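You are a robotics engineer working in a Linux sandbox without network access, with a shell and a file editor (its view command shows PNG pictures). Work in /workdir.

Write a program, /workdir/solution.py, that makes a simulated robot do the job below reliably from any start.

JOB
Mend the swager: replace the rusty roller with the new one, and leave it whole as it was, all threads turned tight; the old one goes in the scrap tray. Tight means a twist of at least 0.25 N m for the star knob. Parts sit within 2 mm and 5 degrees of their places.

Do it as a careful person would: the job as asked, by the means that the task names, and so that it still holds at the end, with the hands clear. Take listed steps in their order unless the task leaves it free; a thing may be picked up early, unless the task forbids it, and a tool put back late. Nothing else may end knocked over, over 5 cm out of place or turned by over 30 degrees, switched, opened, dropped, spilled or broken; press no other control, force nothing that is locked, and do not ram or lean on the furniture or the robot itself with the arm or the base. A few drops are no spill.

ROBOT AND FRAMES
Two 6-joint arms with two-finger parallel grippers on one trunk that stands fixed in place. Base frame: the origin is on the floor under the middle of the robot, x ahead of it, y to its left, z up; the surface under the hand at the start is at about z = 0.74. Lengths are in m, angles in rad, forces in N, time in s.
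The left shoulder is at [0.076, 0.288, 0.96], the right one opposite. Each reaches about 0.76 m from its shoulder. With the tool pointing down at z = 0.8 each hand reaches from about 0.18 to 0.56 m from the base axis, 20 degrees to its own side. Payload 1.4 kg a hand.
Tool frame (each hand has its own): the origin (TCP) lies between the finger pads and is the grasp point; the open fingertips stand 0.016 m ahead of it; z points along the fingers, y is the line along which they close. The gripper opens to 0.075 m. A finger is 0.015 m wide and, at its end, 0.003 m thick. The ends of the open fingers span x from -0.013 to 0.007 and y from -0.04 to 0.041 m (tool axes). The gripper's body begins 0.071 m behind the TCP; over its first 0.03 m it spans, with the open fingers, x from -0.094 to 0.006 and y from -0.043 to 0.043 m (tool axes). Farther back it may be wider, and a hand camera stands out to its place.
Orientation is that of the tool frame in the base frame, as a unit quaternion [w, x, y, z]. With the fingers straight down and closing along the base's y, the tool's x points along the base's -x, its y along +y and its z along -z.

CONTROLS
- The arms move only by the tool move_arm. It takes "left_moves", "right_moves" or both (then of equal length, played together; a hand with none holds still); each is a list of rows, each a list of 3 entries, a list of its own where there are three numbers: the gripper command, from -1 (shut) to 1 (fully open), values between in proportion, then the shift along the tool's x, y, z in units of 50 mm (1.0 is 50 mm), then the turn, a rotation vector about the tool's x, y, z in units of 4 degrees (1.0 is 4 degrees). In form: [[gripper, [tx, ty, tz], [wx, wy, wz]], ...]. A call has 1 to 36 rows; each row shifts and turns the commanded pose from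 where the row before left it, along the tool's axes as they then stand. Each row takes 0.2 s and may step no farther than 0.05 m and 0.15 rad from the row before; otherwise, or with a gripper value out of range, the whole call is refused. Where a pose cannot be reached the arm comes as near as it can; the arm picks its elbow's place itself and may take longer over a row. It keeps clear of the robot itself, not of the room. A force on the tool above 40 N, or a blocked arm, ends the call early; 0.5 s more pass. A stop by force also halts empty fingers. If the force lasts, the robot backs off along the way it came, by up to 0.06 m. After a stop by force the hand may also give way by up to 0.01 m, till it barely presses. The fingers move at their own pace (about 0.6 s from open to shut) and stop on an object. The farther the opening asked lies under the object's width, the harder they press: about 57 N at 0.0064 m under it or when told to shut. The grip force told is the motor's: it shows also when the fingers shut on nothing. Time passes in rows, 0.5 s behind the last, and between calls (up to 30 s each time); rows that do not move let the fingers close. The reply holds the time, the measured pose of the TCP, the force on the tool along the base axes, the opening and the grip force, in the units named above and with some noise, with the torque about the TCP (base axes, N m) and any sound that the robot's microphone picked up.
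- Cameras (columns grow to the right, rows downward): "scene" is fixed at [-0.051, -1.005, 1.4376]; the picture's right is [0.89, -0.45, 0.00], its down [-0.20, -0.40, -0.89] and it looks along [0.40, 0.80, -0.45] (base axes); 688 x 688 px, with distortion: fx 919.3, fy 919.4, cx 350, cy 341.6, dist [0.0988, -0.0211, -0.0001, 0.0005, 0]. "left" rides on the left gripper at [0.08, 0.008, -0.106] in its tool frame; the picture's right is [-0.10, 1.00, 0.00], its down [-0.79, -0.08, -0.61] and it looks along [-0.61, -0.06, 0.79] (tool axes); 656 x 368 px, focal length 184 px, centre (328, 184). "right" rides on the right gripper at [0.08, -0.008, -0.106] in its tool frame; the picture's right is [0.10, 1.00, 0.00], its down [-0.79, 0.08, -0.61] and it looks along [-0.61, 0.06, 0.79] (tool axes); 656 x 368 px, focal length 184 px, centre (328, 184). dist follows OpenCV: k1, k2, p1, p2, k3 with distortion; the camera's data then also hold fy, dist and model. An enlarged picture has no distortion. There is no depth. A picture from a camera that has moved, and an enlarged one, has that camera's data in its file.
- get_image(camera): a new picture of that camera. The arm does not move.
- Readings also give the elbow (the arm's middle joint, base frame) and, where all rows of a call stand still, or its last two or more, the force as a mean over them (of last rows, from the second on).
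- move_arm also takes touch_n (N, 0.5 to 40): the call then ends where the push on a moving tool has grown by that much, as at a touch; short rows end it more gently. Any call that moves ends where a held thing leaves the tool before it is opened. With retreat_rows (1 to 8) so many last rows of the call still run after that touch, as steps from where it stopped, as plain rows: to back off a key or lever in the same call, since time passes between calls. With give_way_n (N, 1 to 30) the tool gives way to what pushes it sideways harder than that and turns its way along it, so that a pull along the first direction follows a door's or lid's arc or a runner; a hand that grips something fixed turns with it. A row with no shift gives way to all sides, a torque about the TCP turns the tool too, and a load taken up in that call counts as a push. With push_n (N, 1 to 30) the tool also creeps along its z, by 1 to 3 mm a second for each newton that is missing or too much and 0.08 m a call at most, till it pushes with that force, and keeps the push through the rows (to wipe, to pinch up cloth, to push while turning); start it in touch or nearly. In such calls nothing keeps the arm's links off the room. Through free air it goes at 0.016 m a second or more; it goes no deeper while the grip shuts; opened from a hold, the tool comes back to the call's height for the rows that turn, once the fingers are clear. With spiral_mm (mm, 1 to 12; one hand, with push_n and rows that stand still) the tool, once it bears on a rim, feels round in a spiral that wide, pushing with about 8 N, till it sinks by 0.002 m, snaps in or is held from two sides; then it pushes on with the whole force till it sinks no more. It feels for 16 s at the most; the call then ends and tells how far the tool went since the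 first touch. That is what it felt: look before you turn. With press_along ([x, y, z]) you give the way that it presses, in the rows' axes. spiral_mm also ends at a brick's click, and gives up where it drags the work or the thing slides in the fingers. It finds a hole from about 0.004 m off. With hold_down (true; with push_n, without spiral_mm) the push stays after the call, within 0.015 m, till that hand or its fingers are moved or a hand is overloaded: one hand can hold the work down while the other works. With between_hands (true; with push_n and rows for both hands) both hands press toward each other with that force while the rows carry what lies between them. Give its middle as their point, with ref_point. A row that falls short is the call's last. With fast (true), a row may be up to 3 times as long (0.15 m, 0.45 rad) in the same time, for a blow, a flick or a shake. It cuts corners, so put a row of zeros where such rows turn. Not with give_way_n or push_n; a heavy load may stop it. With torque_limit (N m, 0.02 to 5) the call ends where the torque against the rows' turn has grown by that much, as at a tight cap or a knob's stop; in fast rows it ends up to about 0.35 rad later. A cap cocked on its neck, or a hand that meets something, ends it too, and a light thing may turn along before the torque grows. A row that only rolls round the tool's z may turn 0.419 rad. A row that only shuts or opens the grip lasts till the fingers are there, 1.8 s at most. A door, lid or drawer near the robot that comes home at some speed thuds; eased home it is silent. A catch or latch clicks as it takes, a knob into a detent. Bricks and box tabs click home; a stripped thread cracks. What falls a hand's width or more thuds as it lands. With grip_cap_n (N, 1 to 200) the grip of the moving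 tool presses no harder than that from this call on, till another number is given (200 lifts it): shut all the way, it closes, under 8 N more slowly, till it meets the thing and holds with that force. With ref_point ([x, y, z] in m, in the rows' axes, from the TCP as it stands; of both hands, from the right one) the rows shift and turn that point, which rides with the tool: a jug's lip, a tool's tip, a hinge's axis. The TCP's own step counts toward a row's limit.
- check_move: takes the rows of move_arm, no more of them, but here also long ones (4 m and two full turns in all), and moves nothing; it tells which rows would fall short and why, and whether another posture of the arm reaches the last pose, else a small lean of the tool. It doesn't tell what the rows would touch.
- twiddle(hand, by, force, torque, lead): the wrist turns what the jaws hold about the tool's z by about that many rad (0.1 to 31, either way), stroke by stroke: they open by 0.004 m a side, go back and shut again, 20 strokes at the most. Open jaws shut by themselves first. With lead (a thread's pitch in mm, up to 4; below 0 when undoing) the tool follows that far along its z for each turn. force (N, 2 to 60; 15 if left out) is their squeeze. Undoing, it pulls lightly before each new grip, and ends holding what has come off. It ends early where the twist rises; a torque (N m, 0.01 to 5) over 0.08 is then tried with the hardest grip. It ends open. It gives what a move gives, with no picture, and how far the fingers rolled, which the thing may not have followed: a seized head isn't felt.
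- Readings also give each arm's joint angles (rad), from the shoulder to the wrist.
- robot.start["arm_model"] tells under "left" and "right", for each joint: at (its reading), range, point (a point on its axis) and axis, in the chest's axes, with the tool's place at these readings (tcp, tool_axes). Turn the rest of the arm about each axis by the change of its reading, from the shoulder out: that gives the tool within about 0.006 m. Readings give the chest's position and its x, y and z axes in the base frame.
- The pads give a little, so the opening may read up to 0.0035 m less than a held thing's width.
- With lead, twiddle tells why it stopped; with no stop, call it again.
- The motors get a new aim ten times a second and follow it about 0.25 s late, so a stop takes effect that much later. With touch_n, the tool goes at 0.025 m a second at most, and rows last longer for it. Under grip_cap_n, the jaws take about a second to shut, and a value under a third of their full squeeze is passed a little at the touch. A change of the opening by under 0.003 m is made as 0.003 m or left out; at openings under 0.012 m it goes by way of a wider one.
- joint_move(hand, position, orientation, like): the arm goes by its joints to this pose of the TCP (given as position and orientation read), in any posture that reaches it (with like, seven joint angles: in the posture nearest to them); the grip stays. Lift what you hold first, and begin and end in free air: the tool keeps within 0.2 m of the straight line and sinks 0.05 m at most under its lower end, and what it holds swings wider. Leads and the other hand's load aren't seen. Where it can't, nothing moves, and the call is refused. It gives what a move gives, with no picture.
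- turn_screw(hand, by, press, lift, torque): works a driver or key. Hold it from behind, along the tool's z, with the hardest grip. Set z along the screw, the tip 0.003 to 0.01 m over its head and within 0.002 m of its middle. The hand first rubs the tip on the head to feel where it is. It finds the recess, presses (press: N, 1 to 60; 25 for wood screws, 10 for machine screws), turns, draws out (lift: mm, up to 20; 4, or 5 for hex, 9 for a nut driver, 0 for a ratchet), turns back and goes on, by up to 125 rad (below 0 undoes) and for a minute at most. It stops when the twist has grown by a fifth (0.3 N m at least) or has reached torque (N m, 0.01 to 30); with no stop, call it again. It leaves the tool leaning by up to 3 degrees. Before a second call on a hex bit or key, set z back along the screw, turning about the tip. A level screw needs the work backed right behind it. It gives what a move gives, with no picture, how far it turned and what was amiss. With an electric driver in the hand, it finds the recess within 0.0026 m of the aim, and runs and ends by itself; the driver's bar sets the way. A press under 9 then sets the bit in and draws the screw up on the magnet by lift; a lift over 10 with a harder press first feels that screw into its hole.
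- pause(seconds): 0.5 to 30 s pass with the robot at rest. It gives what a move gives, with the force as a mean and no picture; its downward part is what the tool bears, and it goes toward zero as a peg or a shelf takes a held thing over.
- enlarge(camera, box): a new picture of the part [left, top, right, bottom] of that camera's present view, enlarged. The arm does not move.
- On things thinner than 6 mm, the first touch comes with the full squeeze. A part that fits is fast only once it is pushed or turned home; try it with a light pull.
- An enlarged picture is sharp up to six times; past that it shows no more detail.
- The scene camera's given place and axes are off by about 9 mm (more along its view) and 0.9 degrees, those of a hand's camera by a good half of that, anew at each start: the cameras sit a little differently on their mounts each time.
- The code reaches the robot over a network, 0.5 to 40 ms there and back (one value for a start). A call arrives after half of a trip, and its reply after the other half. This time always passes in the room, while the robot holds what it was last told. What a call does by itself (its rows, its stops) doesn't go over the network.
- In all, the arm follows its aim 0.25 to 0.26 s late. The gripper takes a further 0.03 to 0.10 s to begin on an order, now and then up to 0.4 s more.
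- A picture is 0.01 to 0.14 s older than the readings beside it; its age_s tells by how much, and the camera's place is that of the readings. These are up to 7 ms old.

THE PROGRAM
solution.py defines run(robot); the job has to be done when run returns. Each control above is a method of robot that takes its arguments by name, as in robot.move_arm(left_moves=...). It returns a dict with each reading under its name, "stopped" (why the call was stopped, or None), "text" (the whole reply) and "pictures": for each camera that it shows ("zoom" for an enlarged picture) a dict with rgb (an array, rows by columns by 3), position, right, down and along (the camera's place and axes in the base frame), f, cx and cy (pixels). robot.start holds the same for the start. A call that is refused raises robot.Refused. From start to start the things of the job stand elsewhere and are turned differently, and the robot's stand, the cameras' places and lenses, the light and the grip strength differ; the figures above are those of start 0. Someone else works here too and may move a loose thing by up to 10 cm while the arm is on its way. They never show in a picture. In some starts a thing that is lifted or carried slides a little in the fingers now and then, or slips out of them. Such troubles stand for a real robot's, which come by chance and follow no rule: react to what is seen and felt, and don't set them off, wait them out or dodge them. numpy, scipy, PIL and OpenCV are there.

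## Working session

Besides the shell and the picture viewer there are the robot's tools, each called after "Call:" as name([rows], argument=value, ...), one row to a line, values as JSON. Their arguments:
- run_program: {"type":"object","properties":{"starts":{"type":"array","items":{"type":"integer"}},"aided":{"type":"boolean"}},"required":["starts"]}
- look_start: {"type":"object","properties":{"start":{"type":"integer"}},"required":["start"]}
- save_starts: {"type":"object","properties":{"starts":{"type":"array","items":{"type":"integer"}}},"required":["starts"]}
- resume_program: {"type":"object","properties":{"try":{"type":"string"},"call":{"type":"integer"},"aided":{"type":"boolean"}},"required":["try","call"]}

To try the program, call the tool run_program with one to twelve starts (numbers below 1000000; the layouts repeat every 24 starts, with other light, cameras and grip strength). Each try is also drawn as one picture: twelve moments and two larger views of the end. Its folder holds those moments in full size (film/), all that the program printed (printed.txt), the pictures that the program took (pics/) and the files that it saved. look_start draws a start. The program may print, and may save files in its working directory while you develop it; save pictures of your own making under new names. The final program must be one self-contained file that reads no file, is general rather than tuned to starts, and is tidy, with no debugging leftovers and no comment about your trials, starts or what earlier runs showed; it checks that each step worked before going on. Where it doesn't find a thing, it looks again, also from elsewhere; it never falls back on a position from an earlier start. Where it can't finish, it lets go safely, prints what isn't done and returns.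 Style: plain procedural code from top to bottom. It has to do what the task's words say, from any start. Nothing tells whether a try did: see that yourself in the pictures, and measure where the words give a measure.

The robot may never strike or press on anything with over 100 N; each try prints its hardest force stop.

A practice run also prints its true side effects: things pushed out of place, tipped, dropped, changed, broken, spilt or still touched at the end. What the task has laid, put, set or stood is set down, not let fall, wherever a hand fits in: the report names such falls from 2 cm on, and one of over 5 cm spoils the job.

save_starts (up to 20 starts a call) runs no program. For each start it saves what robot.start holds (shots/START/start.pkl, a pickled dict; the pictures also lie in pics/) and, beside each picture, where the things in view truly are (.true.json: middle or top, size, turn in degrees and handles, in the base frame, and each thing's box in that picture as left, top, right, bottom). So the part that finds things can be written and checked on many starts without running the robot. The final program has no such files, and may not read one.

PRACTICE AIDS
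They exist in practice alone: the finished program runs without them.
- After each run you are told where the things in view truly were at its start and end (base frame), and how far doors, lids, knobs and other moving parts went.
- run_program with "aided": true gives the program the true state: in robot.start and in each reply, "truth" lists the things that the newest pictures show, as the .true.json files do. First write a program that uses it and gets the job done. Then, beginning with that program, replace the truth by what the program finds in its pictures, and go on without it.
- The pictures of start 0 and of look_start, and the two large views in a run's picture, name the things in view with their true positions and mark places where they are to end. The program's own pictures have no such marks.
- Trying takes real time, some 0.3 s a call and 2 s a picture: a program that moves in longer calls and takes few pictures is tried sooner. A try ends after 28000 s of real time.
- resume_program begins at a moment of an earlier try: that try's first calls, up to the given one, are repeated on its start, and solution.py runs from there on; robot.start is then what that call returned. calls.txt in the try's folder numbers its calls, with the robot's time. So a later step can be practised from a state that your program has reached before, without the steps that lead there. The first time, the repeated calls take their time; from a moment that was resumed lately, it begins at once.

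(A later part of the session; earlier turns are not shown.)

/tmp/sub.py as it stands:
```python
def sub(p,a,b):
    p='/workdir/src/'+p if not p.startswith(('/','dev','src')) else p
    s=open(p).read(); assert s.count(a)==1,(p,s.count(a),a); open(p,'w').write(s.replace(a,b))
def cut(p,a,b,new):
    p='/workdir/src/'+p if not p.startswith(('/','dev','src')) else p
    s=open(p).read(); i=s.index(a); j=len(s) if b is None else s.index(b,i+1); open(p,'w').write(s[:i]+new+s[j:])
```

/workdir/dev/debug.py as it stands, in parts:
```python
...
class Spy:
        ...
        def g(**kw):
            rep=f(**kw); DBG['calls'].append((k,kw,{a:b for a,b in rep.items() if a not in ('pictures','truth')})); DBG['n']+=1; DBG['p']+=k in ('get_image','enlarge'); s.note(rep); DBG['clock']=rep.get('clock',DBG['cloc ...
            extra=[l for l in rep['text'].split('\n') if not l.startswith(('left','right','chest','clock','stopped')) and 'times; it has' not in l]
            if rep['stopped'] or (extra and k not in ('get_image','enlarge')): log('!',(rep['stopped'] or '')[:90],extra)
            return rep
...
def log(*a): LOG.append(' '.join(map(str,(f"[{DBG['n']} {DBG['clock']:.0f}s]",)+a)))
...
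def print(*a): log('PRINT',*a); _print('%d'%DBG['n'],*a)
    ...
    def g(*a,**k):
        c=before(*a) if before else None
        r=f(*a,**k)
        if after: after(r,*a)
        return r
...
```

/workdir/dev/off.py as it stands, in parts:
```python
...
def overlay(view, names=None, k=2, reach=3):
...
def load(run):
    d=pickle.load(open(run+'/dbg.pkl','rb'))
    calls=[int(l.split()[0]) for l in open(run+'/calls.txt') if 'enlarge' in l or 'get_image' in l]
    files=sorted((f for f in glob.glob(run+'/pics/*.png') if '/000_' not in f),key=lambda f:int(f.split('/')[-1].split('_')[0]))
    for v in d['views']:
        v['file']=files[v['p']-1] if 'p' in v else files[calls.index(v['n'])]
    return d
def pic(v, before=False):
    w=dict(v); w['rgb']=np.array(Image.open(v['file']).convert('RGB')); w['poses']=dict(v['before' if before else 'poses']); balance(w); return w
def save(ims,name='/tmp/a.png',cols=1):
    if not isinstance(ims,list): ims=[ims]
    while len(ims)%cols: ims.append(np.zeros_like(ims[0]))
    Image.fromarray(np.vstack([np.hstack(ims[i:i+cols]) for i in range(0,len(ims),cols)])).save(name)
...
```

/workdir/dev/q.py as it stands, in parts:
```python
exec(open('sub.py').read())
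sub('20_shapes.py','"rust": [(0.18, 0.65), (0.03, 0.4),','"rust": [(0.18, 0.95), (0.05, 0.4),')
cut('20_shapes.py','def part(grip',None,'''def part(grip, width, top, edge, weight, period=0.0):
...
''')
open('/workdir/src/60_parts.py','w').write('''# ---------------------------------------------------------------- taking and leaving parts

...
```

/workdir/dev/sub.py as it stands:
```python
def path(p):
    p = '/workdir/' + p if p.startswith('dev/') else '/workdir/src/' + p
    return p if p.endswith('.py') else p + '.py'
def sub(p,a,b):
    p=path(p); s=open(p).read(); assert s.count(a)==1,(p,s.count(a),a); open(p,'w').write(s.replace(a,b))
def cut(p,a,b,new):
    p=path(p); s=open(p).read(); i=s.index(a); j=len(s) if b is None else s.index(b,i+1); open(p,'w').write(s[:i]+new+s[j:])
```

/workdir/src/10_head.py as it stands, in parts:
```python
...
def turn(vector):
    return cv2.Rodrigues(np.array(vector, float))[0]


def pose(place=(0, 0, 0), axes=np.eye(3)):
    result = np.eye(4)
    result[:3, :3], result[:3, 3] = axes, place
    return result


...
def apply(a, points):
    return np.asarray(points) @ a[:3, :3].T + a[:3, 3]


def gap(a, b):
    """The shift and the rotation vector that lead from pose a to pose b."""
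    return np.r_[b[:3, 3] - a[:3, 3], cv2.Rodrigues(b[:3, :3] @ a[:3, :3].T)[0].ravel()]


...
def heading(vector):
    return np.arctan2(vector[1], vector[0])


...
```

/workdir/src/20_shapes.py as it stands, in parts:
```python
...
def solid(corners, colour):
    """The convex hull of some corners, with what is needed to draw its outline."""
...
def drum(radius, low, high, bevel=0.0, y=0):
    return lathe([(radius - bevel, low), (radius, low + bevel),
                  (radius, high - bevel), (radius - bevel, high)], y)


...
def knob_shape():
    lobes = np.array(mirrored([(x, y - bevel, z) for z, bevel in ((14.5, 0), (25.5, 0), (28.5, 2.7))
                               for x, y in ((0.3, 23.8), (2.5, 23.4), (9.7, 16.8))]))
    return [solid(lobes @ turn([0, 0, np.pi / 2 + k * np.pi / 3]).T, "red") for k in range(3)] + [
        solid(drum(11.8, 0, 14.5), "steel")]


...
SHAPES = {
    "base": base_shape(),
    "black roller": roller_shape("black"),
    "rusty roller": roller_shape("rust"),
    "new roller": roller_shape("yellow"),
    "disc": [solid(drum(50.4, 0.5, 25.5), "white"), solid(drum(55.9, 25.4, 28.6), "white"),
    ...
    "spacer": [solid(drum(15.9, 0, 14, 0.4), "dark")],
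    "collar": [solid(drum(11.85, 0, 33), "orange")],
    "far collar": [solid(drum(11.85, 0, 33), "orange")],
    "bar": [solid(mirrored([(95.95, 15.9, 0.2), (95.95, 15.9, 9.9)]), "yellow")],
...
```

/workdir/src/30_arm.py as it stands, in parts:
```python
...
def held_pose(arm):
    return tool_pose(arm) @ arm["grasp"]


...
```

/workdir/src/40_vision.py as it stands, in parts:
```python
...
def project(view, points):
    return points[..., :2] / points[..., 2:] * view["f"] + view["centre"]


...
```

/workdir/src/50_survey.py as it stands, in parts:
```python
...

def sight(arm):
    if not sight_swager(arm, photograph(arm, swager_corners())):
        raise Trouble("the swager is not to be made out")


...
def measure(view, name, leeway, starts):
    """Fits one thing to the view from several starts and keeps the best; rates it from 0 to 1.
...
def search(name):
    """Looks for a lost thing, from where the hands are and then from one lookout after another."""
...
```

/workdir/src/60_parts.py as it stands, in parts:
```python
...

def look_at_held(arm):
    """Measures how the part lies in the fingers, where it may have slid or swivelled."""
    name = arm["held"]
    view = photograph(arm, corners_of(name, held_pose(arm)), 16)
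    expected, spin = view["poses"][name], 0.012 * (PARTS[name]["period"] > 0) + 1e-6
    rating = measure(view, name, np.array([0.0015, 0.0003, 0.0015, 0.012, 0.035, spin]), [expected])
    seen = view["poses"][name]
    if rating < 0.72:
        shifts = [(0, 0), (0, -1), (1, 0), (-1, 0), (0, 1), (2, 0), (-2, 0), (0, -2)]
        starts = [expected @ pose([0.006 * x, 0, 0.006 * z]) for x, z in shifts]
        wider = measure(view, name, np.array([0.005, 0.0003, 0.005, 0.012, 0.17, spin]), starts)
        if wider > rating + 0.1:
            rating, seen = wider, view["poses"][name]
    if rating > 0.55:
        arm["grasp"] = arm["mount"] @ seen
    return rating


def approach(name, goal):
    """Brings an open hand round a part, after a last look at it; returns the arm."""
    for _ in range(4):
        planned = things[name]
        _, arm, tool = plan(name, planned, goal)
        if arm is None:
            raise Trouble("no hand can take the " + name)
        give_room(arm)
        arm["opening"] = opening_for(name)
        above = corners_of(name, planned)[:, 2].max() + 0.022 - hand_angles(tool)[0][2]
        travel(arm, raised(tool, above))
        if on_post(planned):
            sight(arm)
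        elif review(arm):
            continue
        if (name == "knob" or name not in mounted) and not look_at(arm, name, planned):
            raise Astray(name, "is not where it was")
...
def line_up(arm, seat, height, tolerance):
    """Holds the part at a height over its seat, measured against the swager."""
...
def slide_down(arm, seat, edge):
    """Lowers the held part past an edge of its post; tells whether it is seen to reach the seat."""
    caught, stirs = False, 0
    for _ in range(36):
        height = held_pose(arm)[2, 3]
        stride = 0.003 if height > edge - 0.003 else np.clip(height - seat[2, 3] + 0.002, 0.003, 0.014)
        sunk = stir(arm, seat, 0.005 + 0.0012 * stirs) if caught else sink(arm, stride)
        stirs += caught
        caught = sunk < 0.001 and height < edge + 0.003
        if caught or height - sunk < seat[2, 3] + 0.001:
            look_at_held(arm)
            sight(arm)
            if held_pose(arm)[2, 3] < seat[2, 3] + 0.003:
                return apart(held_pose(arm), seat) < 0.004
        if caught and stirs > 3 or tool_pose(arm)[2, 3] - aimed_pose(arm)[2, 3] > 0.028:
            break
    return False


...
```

```bash
cd /workdir && grep "stirred\|slid \|lined\|held \|==\|approached" runs/023_start14/log.txt | awk '{n=substr($1,2)+0} n>=322 && n<=640' | sed 's/  */ /g; s/\[ /[/g; s/ \]/]/g; s/ yaw -*[0-9]* true/ true/; s/moved //' | cut -c1-150 | grep -v "collar\|bar"
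```

```text
[323 478s] lined spacer [-0.3 -0.6 141.8] tilt [0.3 0.1] true [-1, -1, 142, -90, 0] err [0.7 0.4 -0.2]
[323 478s] == line up spacer
[324 478s] held 0.96 [-0.1 0. 0.] spacer [-0.3 -0.5 141.8] tilt [0.3 0.2] true [-1, -1, 142, -90, 0] err [0.7 0.5 -0.2]
[337 488s] lined spacer [0.4 -0.3 109.5] tilt [-0.1 -0.] true [0, 1, 110, -90, 0] err [0.4 -1.3 -0.5]
[342 491s] held 0.99 [-0.1 -0. 0.1] spacer [-0. -0.2 103.] tilt [0.2 -0.1] true [0, 1, 103, -90, 0] err [-0. -1.2 0.]
[344 499s] stirred 4.3 lag [-0.1 -0. 2.2] [0.4 0. 91.8]
[347 501s] held 0.97 [3.6 -1. 0.8] spacer [3.1 -3.1 88.6] tilt [-0.1 -0.] true [0, 0, 90, -90, 1] err [3.1 -3.1 -1.4]
[348 501s] slid False lag [-0.1 -0.4 8.] spacer [3.1 -3.4 88.9] tilt [-0.1 -0.] true [0, 0, 90, -90, 1] err [3.1 -3.4 -1.1]
[349 504s] == line up spacer
[350 504s] held 0.91 [-2.6 0.6 -1.2] spacer [0.1 0.4 143.] tilt [0.5 0.3] true [-2, 1, 143, -90, 0] err [2.1 -0.6 -0.]
[351 504s] lined spacer [-0.9 0.4 142.4] tilt [0.4 0.3] true [-2, 1, 143, -90, 0] err [1.1 -0.6 -0.6]
[351 504s] == line up spacer
[352 504s] held 0.97 [-0.6 0.2 0.3] spacer [-1.3 0.8 142.6] tilt [0.1 0.4] true [-2, 1, 143, -90, 0] err [0.7 -0.2 -0.4]
[372 520s] lined spacer [-0.6 -0.3 109.1] tilt [0.1 -0.1] true [-1, 0, 110, -90, 0] err [0.4 -0.3 -0.9]
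[376 522s] held 0.77 [-0.8 0.3 0.7] spacer [0.2 -0.8 106.7] tilt [0. -0.2] true [0, -1, 108, -90, 1] err [0.2 0.2 -1.3]
[378 530s] stirred 4.0 lag [1. -0.7 3.2] [-0.3 0.4 96.5]
[382 534s] held 0.56 [-4.8 1.1 -2.7] spacer [-3.4 3.3 90.8] tilt [2.7 0.7] true [0, 0, 90, -90, 1] err [-3.4 3.3 0.8]
[383 534s] slid False lag [1.5 -1.4 8.3] spacer [-3.1 3.5 91.1] tilt [2.7 0.8] true [0, 0, 90, -90, 1] err [-3.1 3.5 1.1]
[384 536s] == line up spacer
[385 536s] held 0.95 [4.5 -1.1 2.5] spacer [0.7 1.1 143.6] tilt [-0.1 0.9] true [0, 1, 143, -90, 1] err [0.7 0.1 0.6]
[386 536s] lined spacer [0.5 1.3 143.1] tilt [-0.1 0.8] true [0, 1, 143, -90, 1] err [0.5 0.3 0.1]
[386 536s] == line up spacer
[387 536s] held 0.96 [0.8 -0.3 -0.4] spacer [1. 0.8 142.8] tilt [0.2 0.6] true [0, 1, 143, -90, 1] err [1. -0.2 -0.2]
[393 540s] lined spacer [-0.5 0.5 108.8] tilt [-0.4 -0.2] true [-1, 0, 109, -90, 0] err [0.5 0.5 -0.2]
[398 544s] held 0.99 [0. -0.1 0.] spacer [1.2 -0.6 102.] tilt [-0. -0.3] true [1, 0, 103, -90, 0] err [0.2 -0.6 -1.]
[400 552s] stirred 6.4 lag [1.9 -1.8 -0.1] [0.2 -0.9 89.1]
[403 554s] held 0.65 [-13.3 4.4 2.3] spacer [-8.4 8.6 94.2] tilt [-1.9 -0.4] true [0, 0, 90, -90, 0] err [-8.4 8.6 4.2]
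[406 556s] held 0.58 [-2.2 0.8 1.1] spacer [-9.8 10. 94.8] tilt [-2.9 -0.8] true [0, 0, 90, -90, 0] err [-9.8 10. 4.8]
[408 564s] stirred 0.3 lag [-7.7 6.9 11.7] [-10.2 9.3 87.7]
[409 564s] held 0.59 [-1.3 0.4 0.5] spacer [-10.6 10.1 95.1] tilt [-3.5 -0.2] true [0, 0, 90, -90, 0] err [-10.6 10.1 5.1]
[411 572s] stirred 0.6 lag [-16.7 17.6 11.7] [-9.6 11.2 87.8]
[412 572s] held 0.57 [-0.7 0.3 0.6] spacer [-9.6 11.4 95.1] tilt [-3.8 0.3] true [0, 0, 90, -90, 0] err [-9.6 11.4 5.1]
[414 580s] stirred 0.9 lag [-25.7 28.1 11.3] [-9.4 10.9 87.4]
[415 580s] held 0.62 [-0.8 0.4 0.6] spacer [-9.6 11.2 94.9] tilt [-3.9 0.3] true [0, 0, 90, -90, 0] err [-9.6 11.2 4.9]
[416 580s] slid False lag [-25.6 28.1 11.3] spacer [-10.4 11.5 95.2] tilt [-3.9 0.3] true [0, 0, 90, -90, 0] err [-10.4 11.5 5.2]
[417 582s] == line up spacer
[418 582s] held 0.94 [16.1 -3.8 -3.3] spacer [1.6 1.7 135.4] tilt [-0.8 0.5] true [2, -1, 133, -90, 0] err [-0.4 2.7 2.4]
[419 582s] lined spacer [2.1 0.5 134.] tilt [-0.7 0.5] true [2, -1, 133, -90, 0] err [0.1 1.5 1.]
[419 582s] == line up spacer
[420 582s] held 0.88 [0.5 -0.2 -0.2] spacer [2.3 0.2 133.8] tilt [-0.6 0.3] true [2, -1, 133, -90, 0] err [0.3 1.2 0.8]
[425 586s] lined spacer [0.7 0. 110.2] tilt [0.2 -0.] true [1, 0, 110, -91, 1] err [-0.3 0. 0.2]
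[429 589s] held 0.98 [0.7 -0.3 -0.5] spacer [1.1 -1.2 103.] tilt [0.5 -0.5] true [1, -1, 103, -90, 1] err [0.1 -0.2 -0.]
[431 596s] stirred 6.3 lag [0.3 -0.6 -3.2] [0.3 0.1 89.6]
[434 598s] held 0.51 [0. 0. 0.] spacer [1. -0.2 90.2] tilt [0.3 -0.2] true [0, 0, 90, -90, 0] err [1. -0.2 0.2]
[435 598s] slid True lag [1. -0.9 3.3] spacer [0.8 -0.4 90.] tilt [0.3 -0.2] true [0, 0, 90, -90, 0] err [0.8 -0.4 -0.]
[445 612s] approached left tip [7.4 481. 12.6] yaw 12.2 tilt 22.9 w 40.3 F [0.1 -0.3 0.7] T [-0.03 0.04 0.03]
[475 643s] approached left tip [-48.3 426.3 6.4] yaw -25.5 tilt 34.7 w 47.9 F [1.3 0.4 0.4] T [-0.03 0.02 -0.01]
[490 662s] stirred 0.9 lag [0.8 -0.5 2.6] [0.7 -0.3 124.]
[493 670s] stirred 1.5 lag [0.2 -0.6 2.] [-0.7 -0.1 122.3]
[501 677s] == deliver knob
[508 688s] approached right tip [-140.6 -364.6 10.9] yaw -33.6 tilt 11.8 w 57.4 F [0.1 -0.3 1.] T [0.02 0. -0.01]
[511 691s] held 0.80 [-0.1 0.2 0.5] knob [-142. -363.6 36.2] tilt [-0.9 -0.5] true [-137, -356, 36, -124, 1] err [-5. -7.6 0.2]
[512 695s] == line up knob
[513 695s] held 0.68 [-0.2 0.1 0.1] knob [0.8 -1.3 155.] tilt [0.3 -0.2] true [1, 2, 155, -90, 1] err [-0.2 -3.3 -0.]
[517 698s] lined knob [-0.4 0.6 143.5] tilt [0.2 0.] true [1, 1, 142, -90, 1] err [-1.4 -0.4 1.5]
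[522 702s] held 0.61 [0.1 -0.1 0.1] knob [1. 1.1 137.8] tilt [0.4 0.1] true [2, 1, 137, -90, 1] err [-1. 0.1 0.8]
[524 710s] stirred 0.2 lag [2.2 1.5 7.1] [1.2 1.3 123.6]
[525 710s] held 0.63 [0. -0. -0.] knob [1.1 1.1 137.8] tilt [0.4 0.6] true [2, 1, 137, -90, 1] err [-0.9 0.1 0.8]
[527 718s] stirred 0.1 lag [3.3 2.6 8.] [1.1 1.4 123.7]
[528 718s] held 0.61 [-0. 0. -0.] knob [1.1 1.2 137.9] tilt [0.1 0.5] true [2, 1, 137, -90, 1] err [-0.9 0.2 0.9]
[530 726s] stirred -0.0 lag [4.3 3.2 9.] [1.2 0.5 123.8]
[531 726s] held 0.63 [0.1 -0.1 0.] knob [1.2 0.6 137.9] tilt [0.4 -0.2] true [2, 0, 137, -90, 1] err [-0.8 0.6 0.9]
[533 734s] stirred -0.2 lag [5.8 3.3 10.1] [1.6 0.2 123.9]
[534 734s] held 0.64 [0. -0. -0.1] knob [1.5 0.1 138.1] tilt [0.2 0.2] true [2, 0, 137, -90, 0] err [-0.5 0.1 1.1]
[535 734s] slid False lag [5.8 3.3 10.1] knob [1.6 -0.2 137.9] tilt [0.3 0.2] true [2, 0, 137, -90, 0] err [-0.4 -0.2 0.9]
[536 736s] == line up knob
[537 736s] held 0.67 [0.1 -0. -0.3] knob [2.7 -0.1 152.9] tilt [0.2 0.] true [3, 0, 151, -90, 0] err [-0.3 -0.1 1.9]
[547 743s] lined knob [-0. -0.4 143.4] tilt [0.2 0.] true [1, -1, 142, -90, 0] err [-1. 0.6 1.4]
[552 747s] held 0.62 [0. -0. 0.2] knob [0.8 -0.2 137.6] tilt [0.2 0.2] true [2, -1, 137, -90, 0] err [-1.2 0.8 0.6]
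[554 755s] stirred -0.0 lag [1.2 0.5 7.2] [0.7 0.3 123.6]
[555 755s] held 0.65 [-0. 0. 0.1] knob [0.5 0.3 137.9] tilt [0.4 0.2] true [2, 0, 137, -90, 1] err [-1.5 0.3 0.9]
[557 763s] stirred -0.1 lag [2.2 1.6 8.3] [0.9 1.4 123.8]
[558 763s] held 0.67 [-0.1 0. 0.] knob [0.9 1.3 138.] tilt [-0. 0.5] true [2, 1, 137, -90, 1] err [-1.1 0.3 1.]
[560 771s] stirred 0.0 lag [2.6 2.2 9.3] [0.7 0.6 123.7]
[561 771s] held 0.67 [0. -0. 0.] knob [0.6 0.6 137.9] tilt [0.5 0.1] true [2, 0, 137, -90, 1] err [-1.4 0.6 0.9]
[563 779s] stirred 0.1 lag [3.2 2.6 10.2] [0.7 0.5 123.6]
[564 779s] held 0.67 [-0. 0. -0.] knob [0.7 0.4 137.8] tilt [0.1 0.2] true [2, 0, 137, -90, 0] err [-1.3 0.4 0.8]
[565 779s] slid False lag [3.2 2.6 10.2] knob [0.7 0.1 137.9] tilt [0. 0.2] true [2, 0, 137, -90, 0] err [-1.3 0.1 0.9]
[566 781s] == line up knob
[567 781s] held 0.66 [-0.2 0.2 0.2] knob [0.5 0.5 153.5] tilt [-0.5 0.4] true [1, 0, 152, -90, 0] err [-0.5 0.5 1.5]
[572 784s] lined knob [0.3 -0.4 143.] tilt [0.2 -0.1] true [2, -1, 142, -90, 0] err [-1.7 0.6 1.]
[577 788s] held 0.64 [0.1 -0.1 -0.1] knob [1.4 0.3 137.9] tilt [0.7 0.] true [2, 0, 137, -90, 1] err [-0.6 0.3 0.9]
[579 796s] stirred 0.0 lag [2.3 1. 7.9] [1.8 0.4 123.8]
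[580 796s] held 0.63 [-0. 0. 0.] knob [1.6 0.4 138.] tilt [0.6 -0.1] true [3, 0, 137, -90, 1] err [-1.4 0.4 1.]
[582 804s] stirred 0.0 lag [3.7 1.4 8.8] [1.6 0.5 123.7]
[583 804s] held 0.67 [0.1 -0. -0.1] knob [1.6 0.5 137.9] tilt [0.5 0.4] true [3, 0, 137, -90, 1] err [-1.4 0.5 0.9]
[585 812s] stirred 0.0 lag [4.5 1.8 9.7] [1. 0.4 123.7]
[586 812s] held 0.63 [0. -0. -0.] knob [0.9 0.4 137.9] tilt [0.4 -0.] true [2, 0, 137, -90, 1] err [-1.1 0.4 0.9]
[588 820s] stirred 0.3 lag [4.8 3. 10.4] [0.3 1.2 123.4]
[589 820s] held 0.66 [0.1 -0.1 -0.1] knob [0.4 1.2 137.5] tilt [0.1 0.1] true [2, 0, 137, -90, 0] err [-1.6 1.2 0.5]
[590 820s] slid False lag [4.8 3. 10.4] knob [0.8 0.8 137.8] tilt [0.2 0.] true [2, 0, 137, -90, 0] err [-1.2 0.8 0.8]
[591 822s] == line up knob
[592 822s] held 0.69 [-0.2 0.1 0.2] knob [0.6 1.1 152.] tilt [-0.4 -0.2] true [1, 1, 150, -90, 0] err [-0.4 0.1 2.]
[598 827s] lined knob [-0.1 0.6 144.7] tilt [0.1 -0.] true [1, 0, 143, -90, 0] err [-1.1 0.6 1.7]
[603 831s] held 0.66 [-0. 0. 0.] knob [0.5 1. 137.6] tilt [0.3 0.2] true [1, 1, 137, -90, 0] err [-0.5 0. 0.6]
[605 839s] stirred -0.0 lag [1.2 1.1 5.8] [0.7 0.9 123.7]
[606 839s] held 0.65 [-0. 0. 0.] knob [0.7 0.8 137.9] tilt [0.2 0.5] true [2, 1, 137, -90, 1] err [-1.3 -0.2 0.9]
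[608 847s] stirred -0.1 lag [1.9 1.5 6.9] [0.8 0.5 123.8]
[609 847s] held 0.62 [0. -0. -0.] knob [0.8 0.5 138.] tilt [0.2 0.1] true [2, 1, 137, -90, 0] err [-1.2 -0.5 1.]
[611 855s] stirred 0.3 lag [2.6 2.3 7.6] [0.8 1. 123.4]
[612 855s] held 0.64 [0.1 -0.1 -0.1] knob [0.8 0.9 137.6] tilt [0.2 0.4] true [2, 1, 137, -90, 1] err [-1.2 -0.1 0.6]
[614 863s] stirred -0.2 lag [3.7 2.8 8.7] [1.3 0.4 123.8]
[615 863s] held 0.66 [0. -0. 0.] knob [1.2 0.4 138.] tilt [0.4 -0.1] true [2, 0, 137, -90, 1] err [-0.8 0.4 1.]
[616 863s] slid False lag [3.7 2.8 8.7] knob [0.9 0.8 137.9] tilt [0.4 -0.1] true [2, 0, 137, -90, 1] err [-1.1 0.8 0.9]
[618 866s] == park 
[621 870s] held 0.82 [-0.1 0.1 0.1] knob [-141.4 -359.2 65.8] tilt [-0.3 -0.4] true [-136, -356, 65, -124, 1] err [-5.4 -3.2 0.8]
[629 879s] == deliver knob
[635 884s] approached right tip [-136.3 -361.8 13.] yaw -33.2 tilt 11.3 w 57.0 F [-0.1 -0.1 0.7] T [0.03 0. -0.02]
[638 887s] held 0.80 [0.3 0.3 0.1] knob [-138.1 -360.6 37.7] tilt [-0.1 -0.9] true [-133, -358, 37, -123, 0] err [-5.1 -2.6 0.7]
[639 891s] == line up knob
[640 891s] held 0.71 [-0.2 0.1 0.1] knob [0.6 -1.8 156.6] tilt [0.5 -0.2] true [2, -3, 155, -90, 1] err [-1.4 1.2 1.6]
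```

```bash
cd /workdir && cat > dev/t_bias.py <<'EOF'
import re,glob,sys,numpy as np,collections
np.set_printoptions(precision=2,suppress=True)
R=collections.defaultdict(list); D=collections.defaultdict(list)
num=lambda s: np.array([float(x) for x in s.replace(',',' ').split()])
for f in sum((glob.glob('/workdir/runs/%s*/log.txt'%a) for a in sys.argv[1:]),[]):
    lined=None
    for l in open(f):
        m=re.search(r'\] (lined|slid \w+ lag \[.*?\]|held [\d.]+ moved \[.*?\]) ([a-z ]+) \[(.*?)\] tilt \[(.*?)\] yaw (\S+) true \[(.*?)\] err \[(.*?)\]',l)
        if not m: continue
        y=np.radians(float(m[5])); e=num(m[7]); t=num(m[6]); c,s=np.cos(y),np.sin(y)
        rot=lambda e:[c*e[0]+s*e[1],-s*e[0]+c*e[1],e[2]]
        if m[1]=='lined': R[m[2]].append(rot(e)); lined=(m[2],num(m[3]))
        elif m[1].startswith('slid True'): R[m[2]+' seat'].append(rot(e))
        elif m[1].startswith('held') and lined and lined[0]==m[2]:
            p=num(m[3])
            if 2<lined[1][2]-p[2]<9: D[m[2]].append(rot(p-lined[1]))
        if m[1]!='lined': lined=None
for k in sorted(R): a=np.array(R[k]); print('%-18s'%k,len(a),a.mean(0),a.std(0))
for k in sorted(D): a=np.array(D[k]); print('drift %-12s'%k,len(a),a.mean(0),a.std(0))
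EOF
python dev/t_bias.py 021 022 023
```

```text
bar                16 [-0.23 -0.68  0.26] [0.34 0.37 0.26]
bar seat           16 [-0.19 -0.59 -0.19] [0.39 0.38 0.22]
collar             16 [ 1.31  0.17 -1.07] [0.35 0.39 0.33]
collar seat        16 [-0.2   0.12 -0.64] [1.03 0.17 0.65]
disc               32 [-0.29  0.35  0.52] [0.36 0.37 0.35]
disc seat          16 [ 0.13  0.07 -0.2 ] [0.25 0.17 0.25]
knob               23 [-1.17  0.14  1.25] [0.33 0.41 0.43]
knob seat          16 [-1.09 -0.06  0.7 ] [0.25 0.21 0.16]
new roller         16 [-0.36  0.34  0.39] [0.26 0.32 0.22]
new roller seat    16 [-0.11  0.3   0.35] [0.21 0.18 0.21]
spacer             38 [ 0.1   0.21 -0.06] [0.42 0.34 0.35]
spacer seat        16 [ 0.2   0.14 -0.01] [0.47 0.19 0.21]
drift bar          6 [ 0.13  0.37 -6.22] [0.3  0.85 2.03]
drift disc         9 [ 0.44  0.02 -5.53] [0.41 0.5  1.24]
drift knob         16 [ 0.51  0.13 -5.74] [0.88 0.59 0.75]
drift new roller   1 [ 0.98  0.1  -5.5 ] [0. 0. 0.]
drift spacer       10 [ 0.87  0.06 -6.03] [0.67 0.59 1.49]
```

```bash
cd /workdir/dev && python - <<'EOF'
from off import *
ims=[]
for run,n in (('023_start14',525),('021_start5',453),('021_start2',457),('023_start14',511)):
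    d=load('../runs/'+run)
    v=[v for v in d['views'] if v['groups'] is not None and v['n']==n][0]
    w=pic(v); im=overlay(w,{'knob'},k=2)
    c=project(w,apply(w['poses']['knob'],[[0,0,.015]]))[0]*2
    x,y=int(np.clip(c[0]-330,0,1312-660)),int(np.clip(c[1]-240,0,736-480)); ims.append(im[y:y+480,x:x+660])
save(ims,cols=2)
EOF
```

```text
(no output)
```

View /tmp/a.png

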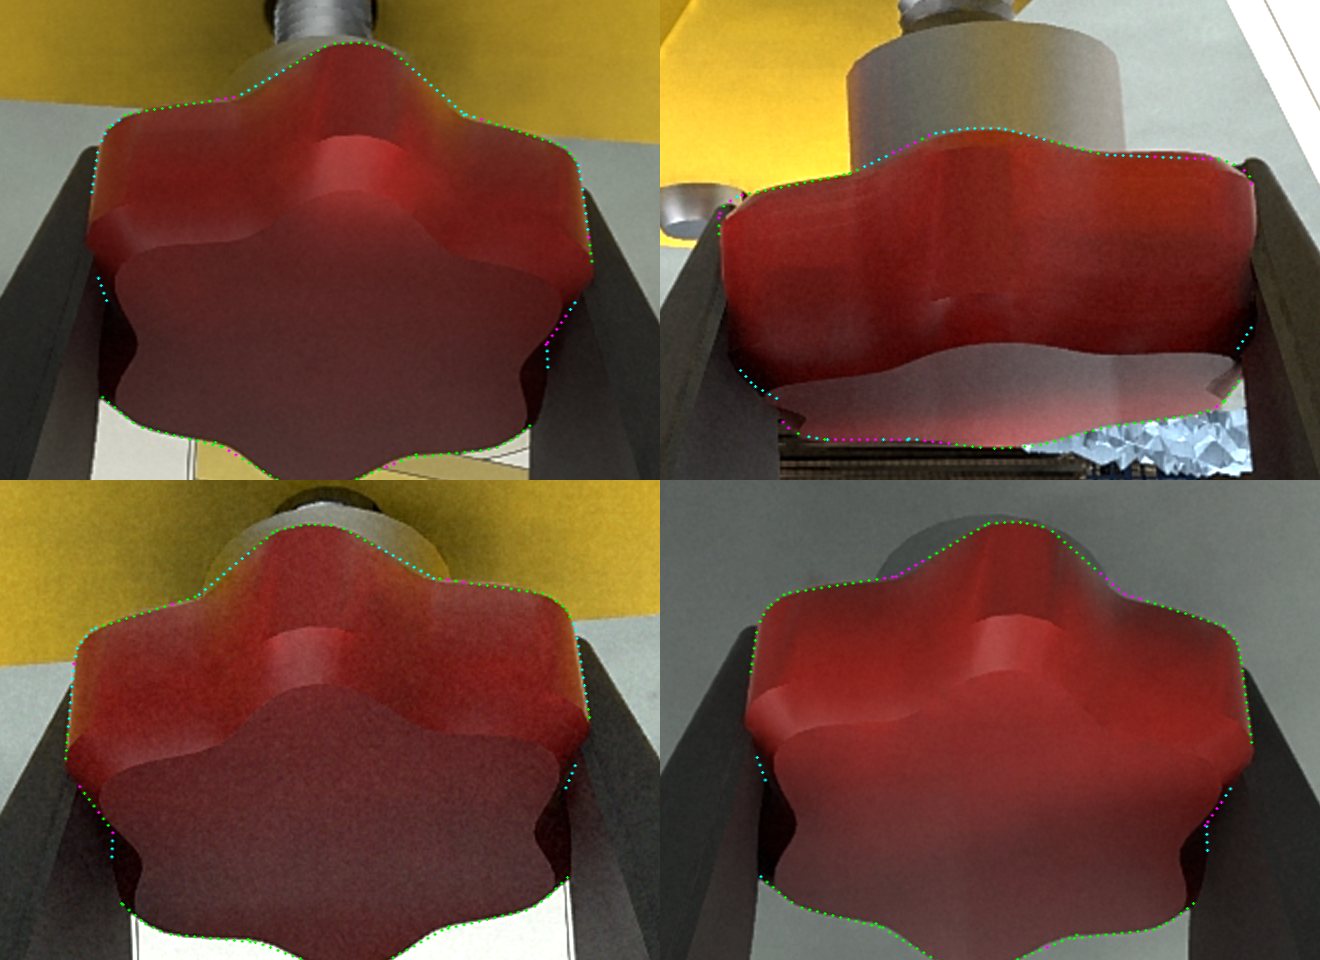

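```bash
cd /workdir/dev && python - <<'EOF'
from sub import *
sub('20_shapes','((0.3, 23.8), (2.5, 23.4), (9.7, 16.8))','((0.3, 24.05), (2.5, 23.65), (9.8, 17.05))')
sub('20_shapes','''    "collar": [solid(drum(11.85, 0, 33), "orange")],
    "far collar": [solid(drum(11.85, 0, 33), "orange")],''','''    "collar": [solid(drum(11.85, 0, 33, 0.5), "orange")],
    "far collar": [solid(drum(11.85, 0, 33, 0.5), "orange")],''')
EOF
cat > t_held.py <<'EOF'
from off import *
import collections
R=collections.defaultdict(list)
for run in sorted(glob.glob('../runs/02[1-3]_*')):
    d=load(run); V=d['views']
    for n,(tag,_) in d['marks'].items():
        name=tag[8:]
        if not tag.startswith('line up') or name not in sys.argv[1:]: continue
        v=[v for v in V if v['n']==n+1 and v['groups'] is not None]
        if not v: continue
        v=v[0]; w=pic(v,True); old=v['poses'][name]
        r=measure(w,name,v['groups'][0][1],[w['poses'][name]])
        a,b=(apply(v['eye']@p,[0,0,.015]) for p in (old,w['poses'][name])); y=heading((v['eye']@old)[:,0])
        R[name].append(np.r_[turn([0,0,-y])@(b-a)*1000,v['share'][0],r])
for k,a in R.items(): a=np.array(a); print(k,len(a),a.mean(0),a.std(0))
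EOF
python t_held.py knob collar
```

```text
collar 16 [-1.7   0.13  1.24  0.84  0.96] [0.07 0.05 0.15 0.07 0.06]
knob 23 [ 0.99 -0.04 -0.64  0.7   0.7 ] [0.23 0.06 0.21 0.07 0.07]
```

```bash
cd /workdir/dev && python - <<'EOF'
from sub import *
sub('20_shapes','((0.3, 24.05), (2.5, 23.65), (9.8, 17.05))','((0.3, 24.1), (2.5, 23.7), (9.8, 17.05))')
sub('20_shapes','''    "collar": [solid(drum(11.85, 0, 33, 0.5), "orange")],
    "far collar": [solid(drum(11.85, 0, 33, 0.5), "orange")],''','''    "collar": [solid(drum(11.85, 0, 33, 0.4), "orange")],
    "far collar": [solid(drum(11.85, 0, 33, 0.4), "orange")],''')
sub('60_parts','''            look_at_held(arm)
            sight(arm)
            if held_pose''','''            sight(arm)
            if held_pose''')
sub('60_parts','if caught and stirs > 3 or','if caught and stirs > 2 or')
sub('60_parts','''    for _ in range(4):
        if edge < top:
            line_up(arm, seat, top + 0.009, 0.003)
        line_up(arm, seat, edge + 0.006, 0.001)
        if slide_down(arm, seat, edge):
            break
''','''    allowance = np.zeros(3)
    for _ in range(5):
        if edge < top:
            line_up(arm, seat, top + 0.009, 0.003)
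        line_up(arm, pose(allowance) @ seat, edge + 0.006, 0.001)
        if slide_down(arm, seat, edge):
            break
        allowance[:2] = np.clip(allowance[:2] + 0.6 * gap(held_pose(arm), seat)[:2], -0.0015, 0.0015)
''')
EOF
cd ..; grep -H "look_at True 0.[56]\|\] held 0.[0-5]\|sight [a-z]* 0.[56]" runs/02[123]*/log.txt | sed 's/runs.//; s/.log.txt:/ /; s/  */ /g; s/\[ /[/g; s/ \]/]/g; s/tilt \[[^]]*\] //; s/moved \[[^]]*\] //' | grep -v "held 0.[45]. knob" | cut -c1-150; grep -c "held 0.[45]. .* knob" runs/02[123]*/log.txt | tr '\n' ' ' | sed 's/runs.02._start//g; s/.log.txt//g'
```

```text
021_start1 [269 418s] sight left 0.67/253 innov [-1.2 0.9 -0.1 0.1 -0.7 0.2] rest [-1.9 -0.1 0.1]
021_start1 [271 419s] sight left 0.67/233 innov [-2.4 -1.1 0.3 0.2 -0.6 -0.1] rest [-2. -0.7 0.2]
021_start1 [273 419s] sight left 0.66/236 innov [-1.5 -0.5 -0. 0.2 -0.5 -0.] rest [-1.4 -0.5 0.]
021_start5 [231 379s] held 0.40 rusty roller [-106.2 -285.9 99.8] yaw -57 true [-107, -285, 95, -116, 1] err [0.8 -0.9 4.8]
021_start5 [347 506s] held 0.53 spacer [0. -0.5 90.1] yaw -30 true [0, 0, 90, -92, 0] err [0. -0.5 0.1]
021_start5 [469 655s] look_at True 0.59 knob [-0. 0.6 131.5] yaw 43 true [0, 0, 131, -106, 0] err [-0. 0.6 0.5]
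021_start5 [581 890s] look_at True 0.57 knob [-1.3 0.6 122.8] yaw -8 true [0, 0, 122, -98, 0] err [-1.3 0.6 0.8]
022_start0 [16 15s] look_at True 0.68 tray [-66.6 -268.6 3.9] yaw 73 true [-67, -270, 12, -108, 0] err [0.4 1.4 -8.1]
022_start0 [220 372s] held 0.42 rusty roller [-67.5 -270.4 98.6] yaw -62 true [-68, -269, 94, -121, 0] err [0.5 -1.4 4.6]
022_start0 [542 851s] look_at True 0.63 tray [-65.2 -270.4 3.8] yaw 72 true [-67, -270, 12, -108, 0] err [1.8 -0.4 -8.2]
022_start3 [316 473s] sight left 0.66/180 innov [-1.1 0.4 -0.3 0.3 -0.3 0.2] rest [-1. -0.7 -0.1]
022_start3 [318 474s] sight left 0.65/178 innov [-0.1 0.2 -0.1 0.1 -0.4 0.1] rest [-0.8 -0.1 -0.1]
022_start3 [320 474s] sight left 0.67/178 innov [-0.9 -0.4 -0.2 0.2 -0.3 0.1] rest [-1. -0.5 -0.2]
022_start4 [549 843s] look_at True 0.68 knob [-0.3 0.3 122.5] yaw -66 true [0, 0, 122, 144, 0] err [-0.3 0.3 0.5]
022_start6 [338 485s] held 0.49 spacer [-0.3 0.4 90.6] yaw -30 true [0, 0, 91, -90, 1] err [-0.3 0.4 -0.4]
022_start8 [167 295s] held 0.53 collar [1.7 400.1 68.7] yaw -0 true [3, 398, 70, -45, 2] err [-1.3 2.1 -1.3]
022_start8 [262 420s] held 0.49 new roller [0.2 79.1 146.4] yaw -45 true [-2, 78, 145, 78, 0] err [2.2 1.1 1.4]
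022_start8 [277 431s] held 0.49 new roller [0.1 78.2 126.5] yaw -45 true [0, 77, 126, 78, 0] err [0.1 1.2 0.5]
022_start8 [281 440s] held 0.51 new roller [0.5 78.1 123.5] yaw -45 true [1, 78, 123, 79, 1] err [-0.5 0.1 0.5]
022_start8 [289 454s] held 0.50 new roller [0. 78.9 52.6] yaw -45 true [0, 78, 52, 79, 0] err [0. 0.9 0.6]
022_start8 [377 544s] held 0.50 collar [2.6 400. 38.5] yaw -0 true [1, 398, 41, -45, 0] err [1.6 2. -2.5]
023_start10 [220 362s] held 0.30 rusty roller [-40.5 -301.2 100.3] yaw -62 true [-41, -299, 95, -122, 2] err [0.5 -2.2 5.3]
023_start10 [231 378s] look_at True 0.63 disc [13.9 203.2 13.7] yaw 146 true [1, 216, 21, -57, 0] err [12.9 -12.8 -7.3]
023_start11 [270 428s] held 0.44 new roller [-1.1 79.2 142.1] yaw -30 true [-2, 78, 140, 110, 0] err [0.9 1.2 2.1]
023_start11 [296 448s] held 0.46 new roller [1.1 77.8 121.6] yaw -30 true [1, 77, 121, 111, 0] err [0.1 0.8 0.6]
023_start11 [304 462s] held 0.53 new roller [1. 78.6 52.8] yaw -30 true [0, 78, 52, 111, 0] err [1. 0.6 0.8]
023_start12 [254 395s] held 0.41 new roller [1. 77.1 141.1] yaw -15 true [0, 76, 140, -151, 1] err [1. 1.1 1.1]
023_start12 [274 412s] held 0.50 new roller [0.5 78.6 52.6] yaw -15 true [0, 78, 52, -151, 0] err [0.5 0.6 0.6]
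023_start13 [362 508s] held 0.54 spacer [0.4 -0.7 89.7] yaw -45 true [0, 0, 90, -90, 0] err [0.4 -0.7 -0.3]
023_start14 [164 295s] held 0.38 collar [-1.7 478.5 68.5] yaw 12 true [1, 471, 69, -33, 2] err [-2.7 7.5 -0.5]
023_start14 [382 534s] held 0.56 spacer [-3.4 3.3 90.8] yaw -45 true [0, 0, 90, -90, 1] err [-3.4 3.3 0.8]
023_start14 [406 556s] held 0.58 spacer [-9.8 10. 94.8] yaw -45 true [0, 0, 90, -90, 0] err [-9.8 10. 4.8]
023_start14 [409 564s] held 0.59 spacer [-10.6 10.1 95.1] yaw -45 true [0, 0, 90, -90, 0] err [-10.6 10.1 5.1]
023_start14 [412 572s] held 0.57 spacer [-9.6 11.4 95.1] yaw -45 true [0, 0, 90, -90, 0] err [-9.6 11.4 5.1]
023_start14 [434 598s] held 0.51 spacer [1. -0.2 90.2] yaw -45 true [0, 0, 90, -90, 0] err [1. -0.2 0.2]
023_start14 [448 614s] held 0.46 collar [5.8 480.7 35.8] yaw 13 true [6, 474, 38, -32, 2] err [-0.2 6.7 -2.2]
023_start15 [18 16s] look_at True 0.61 tray [-123.5 -198.7 5.8] yaw 118 true [-128, -192, 12, -60, 0] err [4.5 -6.7 -6.2]
023_start15 [560 836s] look_at True 0.57 tray [-123.7 -201.9 7.] yaw 118 true [-128, -192, 12, -60, 0] err [4.3 -9.9 -5.]
023_start16 [236 366s] held 0.56 rusty roller [-99.9 -300.6 99.] yaw -63 true [-97, -298, 92, -138, 1] err [-2.9 -2.6 7.]
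1:0 2:0 5:5 0:5 3:0 4:2 6:1 7:4 8:0 10:0 11:1 12:0 13:1 14:0 15:1 16:0 9:0 
```

```bash
cd /workdir/dev && cat > v_fit.py <<'EOF'
from off import *
ims=[]
for a in sys.argv[1:]:
    run,n=a.split(':'); d=load(glob.glob('../runs/'+run.replace('_','_start'))[0]); n=int(n)
    vs=[v for v in d['views'] if v['groups'] is not None and v['n']==n]
    v=max(vs,key=lambda v:v['share'][0]) if vs else [v for v in d['views'] if v['n']==n][0]
    w=pic(v); ims.append(overlay(w,{m for g in v['groups'] for m in g[0]} if vs else None,k=1))
save(ims,cols=2)
EOF
python v_fit.py 022_8:262 023_11:270 023_12:254 023_14:164 022_8:167 023_15:560 021_1:269 023_10:220
```

```text
(no output)
```

View /tmp/a.png

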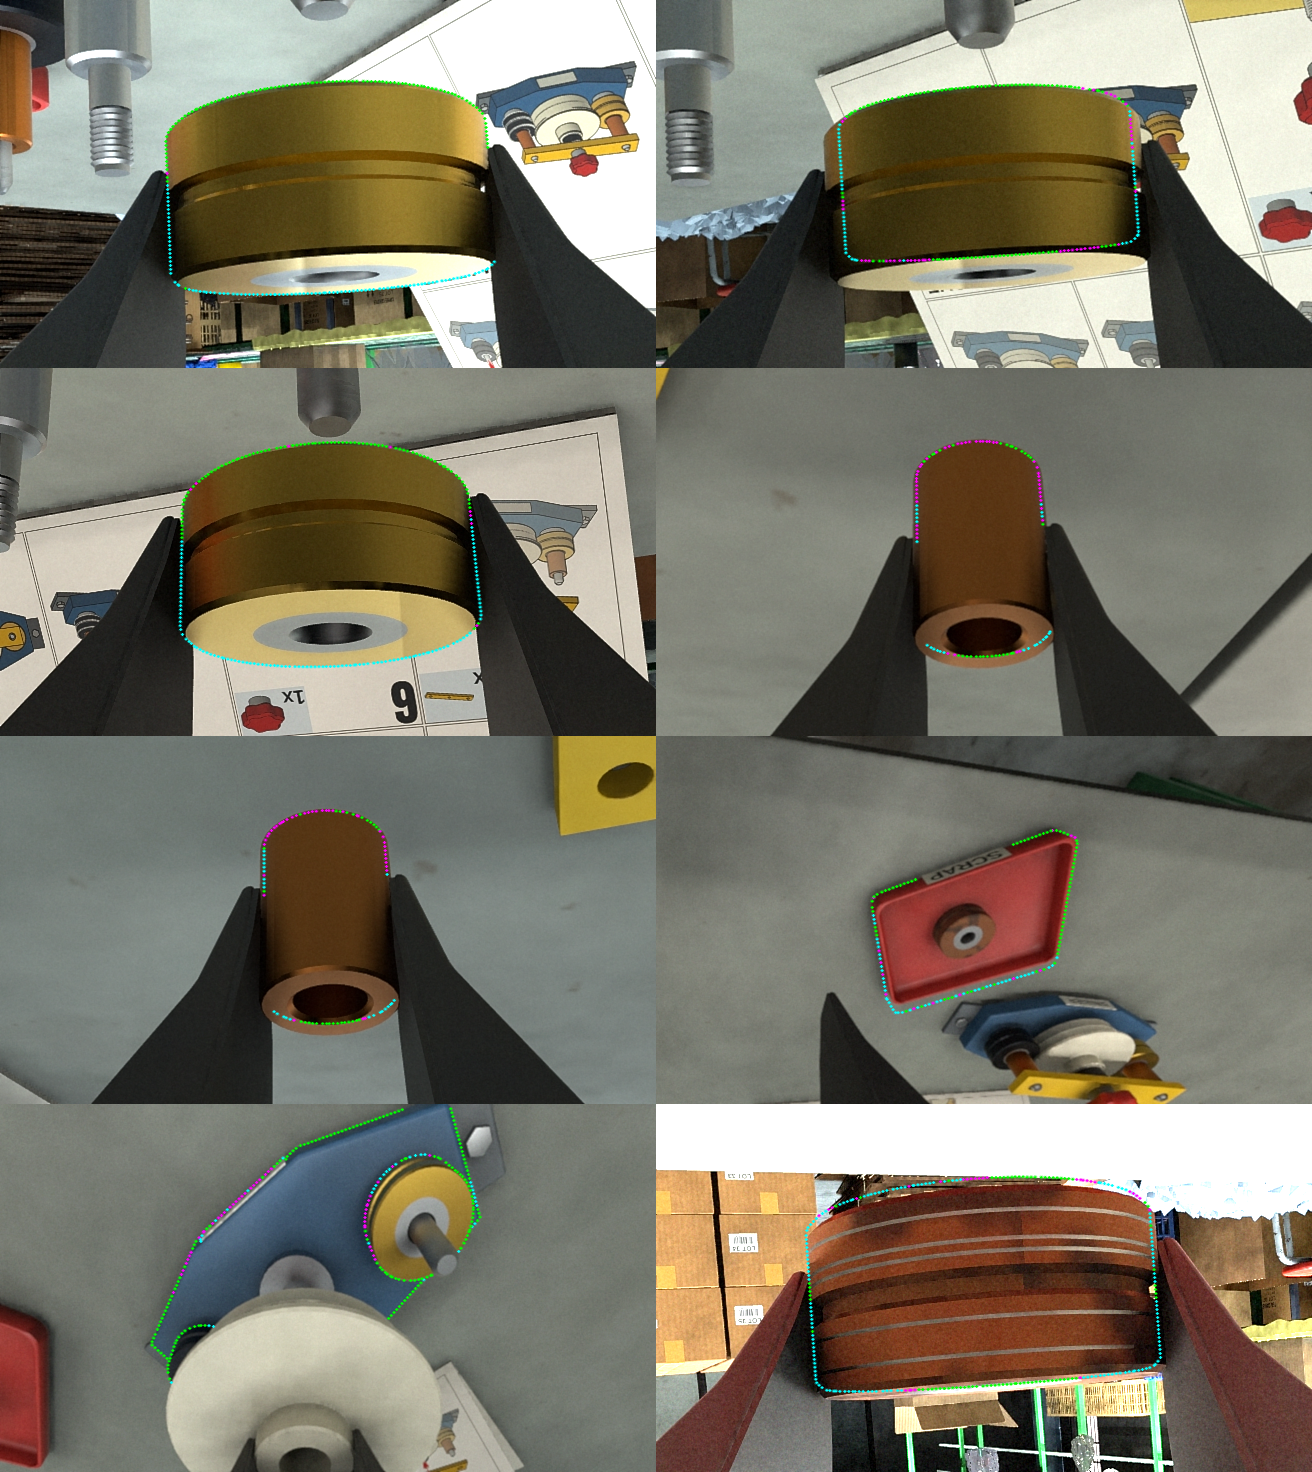

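```bash
cd /workdir/dev && cat t_look.py && cat > t_held.py <<'EOF'
from off import *
import collections,os,off
exec(os.environ.get('X',''),off.__dict__)
R=collections.defaultdict(list)
for run in sorted(glob.glob('../runs/02[1-9]_*')):
    d=load(run); V=d['views']
    for i,v in enumerate(V[:-1]):
        name=v.get('held')
        if v['groups'] is not None or name not in sys.argv[1:] or V[i+1]['groups'] is None or V[i+1]['groups'][0][0]!=[name]: continue
        w=pic(v,True); mount=np.eye(4); arm=dict(held=name,mount=mount,grasp=w['poses'][name].copy())
        off.photograph=lambda *a:w; off.held_pose=lambda a:np.eye(4)
        r=off.look_at_held(arm); P=v['eye']@arm['grasp']; t=v['truth'][name]
        c=apply(P,SHAPES[name][0]['middle'])*1000
        mv=norm(apply(v['eye']@v['before'][name],SHAPES[name][0]['middle'])*1000-c)
        e=norm((c-t[:3])[:2]) if norm(c[:2])<90 else np.nan
        R[name].append([r,mv,e])
        if r<0.6 or e>2.5: print(run[8:],v['n'],name,'%.2f moved %.1f err %.1f'%(r,mv,e))
for k,a in R.items(): a=np.array(a); print(k,len(a),'rating',np.percentile(a[:,0],[0,10,50]),'err',np.nanpercentile(a[:,2],[50,90,100]))
EOF
python t_held.py "new roller" collar | tail -22
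X='RANGES[HUES.index("yellow"),1,0]=0.2; RANGES[HUES.index("orange"),:2,0]=(0.3,0.22)' python t_held.py "new roller" collar | tail -22
```

```text
exec(open('off.py').read())
import sys
from multiprocessing import Pool
MID={'knob':14.2,'bar':5,'collar':16.5,'spacer':7,'disc':21.5,'rusty roller':12,'new roller':12,'tray':12}
LAST=[0]; _m=measure
def measure(*a):
    LAST[0]=_m(*a); return LAST[0]
def one(run):
    cv2.setNumThreads(1)
    d=load(run); out=[]; V=d['views']
    for i,v in enumerate(V[:-1]):
        g=V[i+1]['groups']
        if v['groups'] is None and g and len(g)==1 and V[i+1]['n']==v['n'] and g[0][1][1]>0.001:
            name=g[0][0][0]; w=pic(v); doubt=g[0][1][0]
            w['poses']={n:pose(P[:3,3],squared_up(P[:3,:3])) for n,P in w['poses'].items()}
            r=recognise(w,name,doubt); ra,co,seen=LAST[0],coverage(w,name,COLOUR_OF[name])[0],w['eye']@w['poses'][name]; t=v['truth'].get(name)
            e=apply(seen,[0,0,MID[name]/1000])*1000-t[:3] if t else np.full(3,np.nan)
            out.append((run[-11:],v['n'],name,r is not None,ra,co,e,apart(seen,w['eye']),doubt))
    return out
if __name__=='__main__':
    R=sum(Pool(4).map(one,sys.argv[1:]),[])
    print(len(R),'accepted',sum(r[3] for r in R))
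    for r in R:
        e=norm(r[6][:2]); sc=r[4]*(.6+.4*r[5])
        if (r[3] and (e>18 or sc<.62)) or (not r[3] and (e<15 or sc>.42)): print(r[0],r[1],r[2],r[3],'%.2f %.2f'%(r[4],r[5]),r[6].round(0),'d %.2f'%r[7],'%.3f'%r[8])
022_start3 166 collar 0.57 moved 0.8 err nan
022_start6 247 new roller 0.85 moved 0.0 err 2.7
022_start8 167 collar 0.46 moved 0.0 err nan
022_start8 262 new roller 0.49 moved 0.0 err 2.4
022_start8 277 new roller 0.49 moved 0.0 err 1.2
022_start8 281 new roller 0.51 moved 0.0 err 0.5
022_start8 289 new roller 0.50 moved 0.0 err 0.9
022_start8 377 collar 0.51 moved 0.0 err nan
023_start11 270 new roller 0.44 moved 0.0 err 1.5
023_start11 296 new roller 0.46 moved 0.0 err 0.8
023_start11 304 new roller 0.53 moved 0.0 err 1.1
023_start12 254 new roller 0.41 moved 0.0 err 1.5
023_start12 274 new roller 0.50 moved 0.0 err 0.8
023_start14 164 collar 0.40 moved 0.0 err nan
023_start14 448 collar 0.52 moved 0.0 err nan
collar 79 rating [0.4  0.77 0.97] err [0.64 1.64 2.3 ]
new roller 53 rating [0.41 0.5  0.84] err [0.78 1.95 2.69]
022_start6 247 new roller 0.90 moved 0.0 err 2.7
022_start8 262 new roller 0.57 moved 0.0 err 2.4
023_start11 296 new roller 0.41 moved 0.0 err 0.8
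023_start11 304 new roller 0.39 moved 0.0 err 1.1
collar 79 rating [0.68 0.81 0.99] err [0.67 1.62 2.3 ]
new roller 53 rating [0.39 0.63 0.87] err [0.78 1.95 2.69]
```

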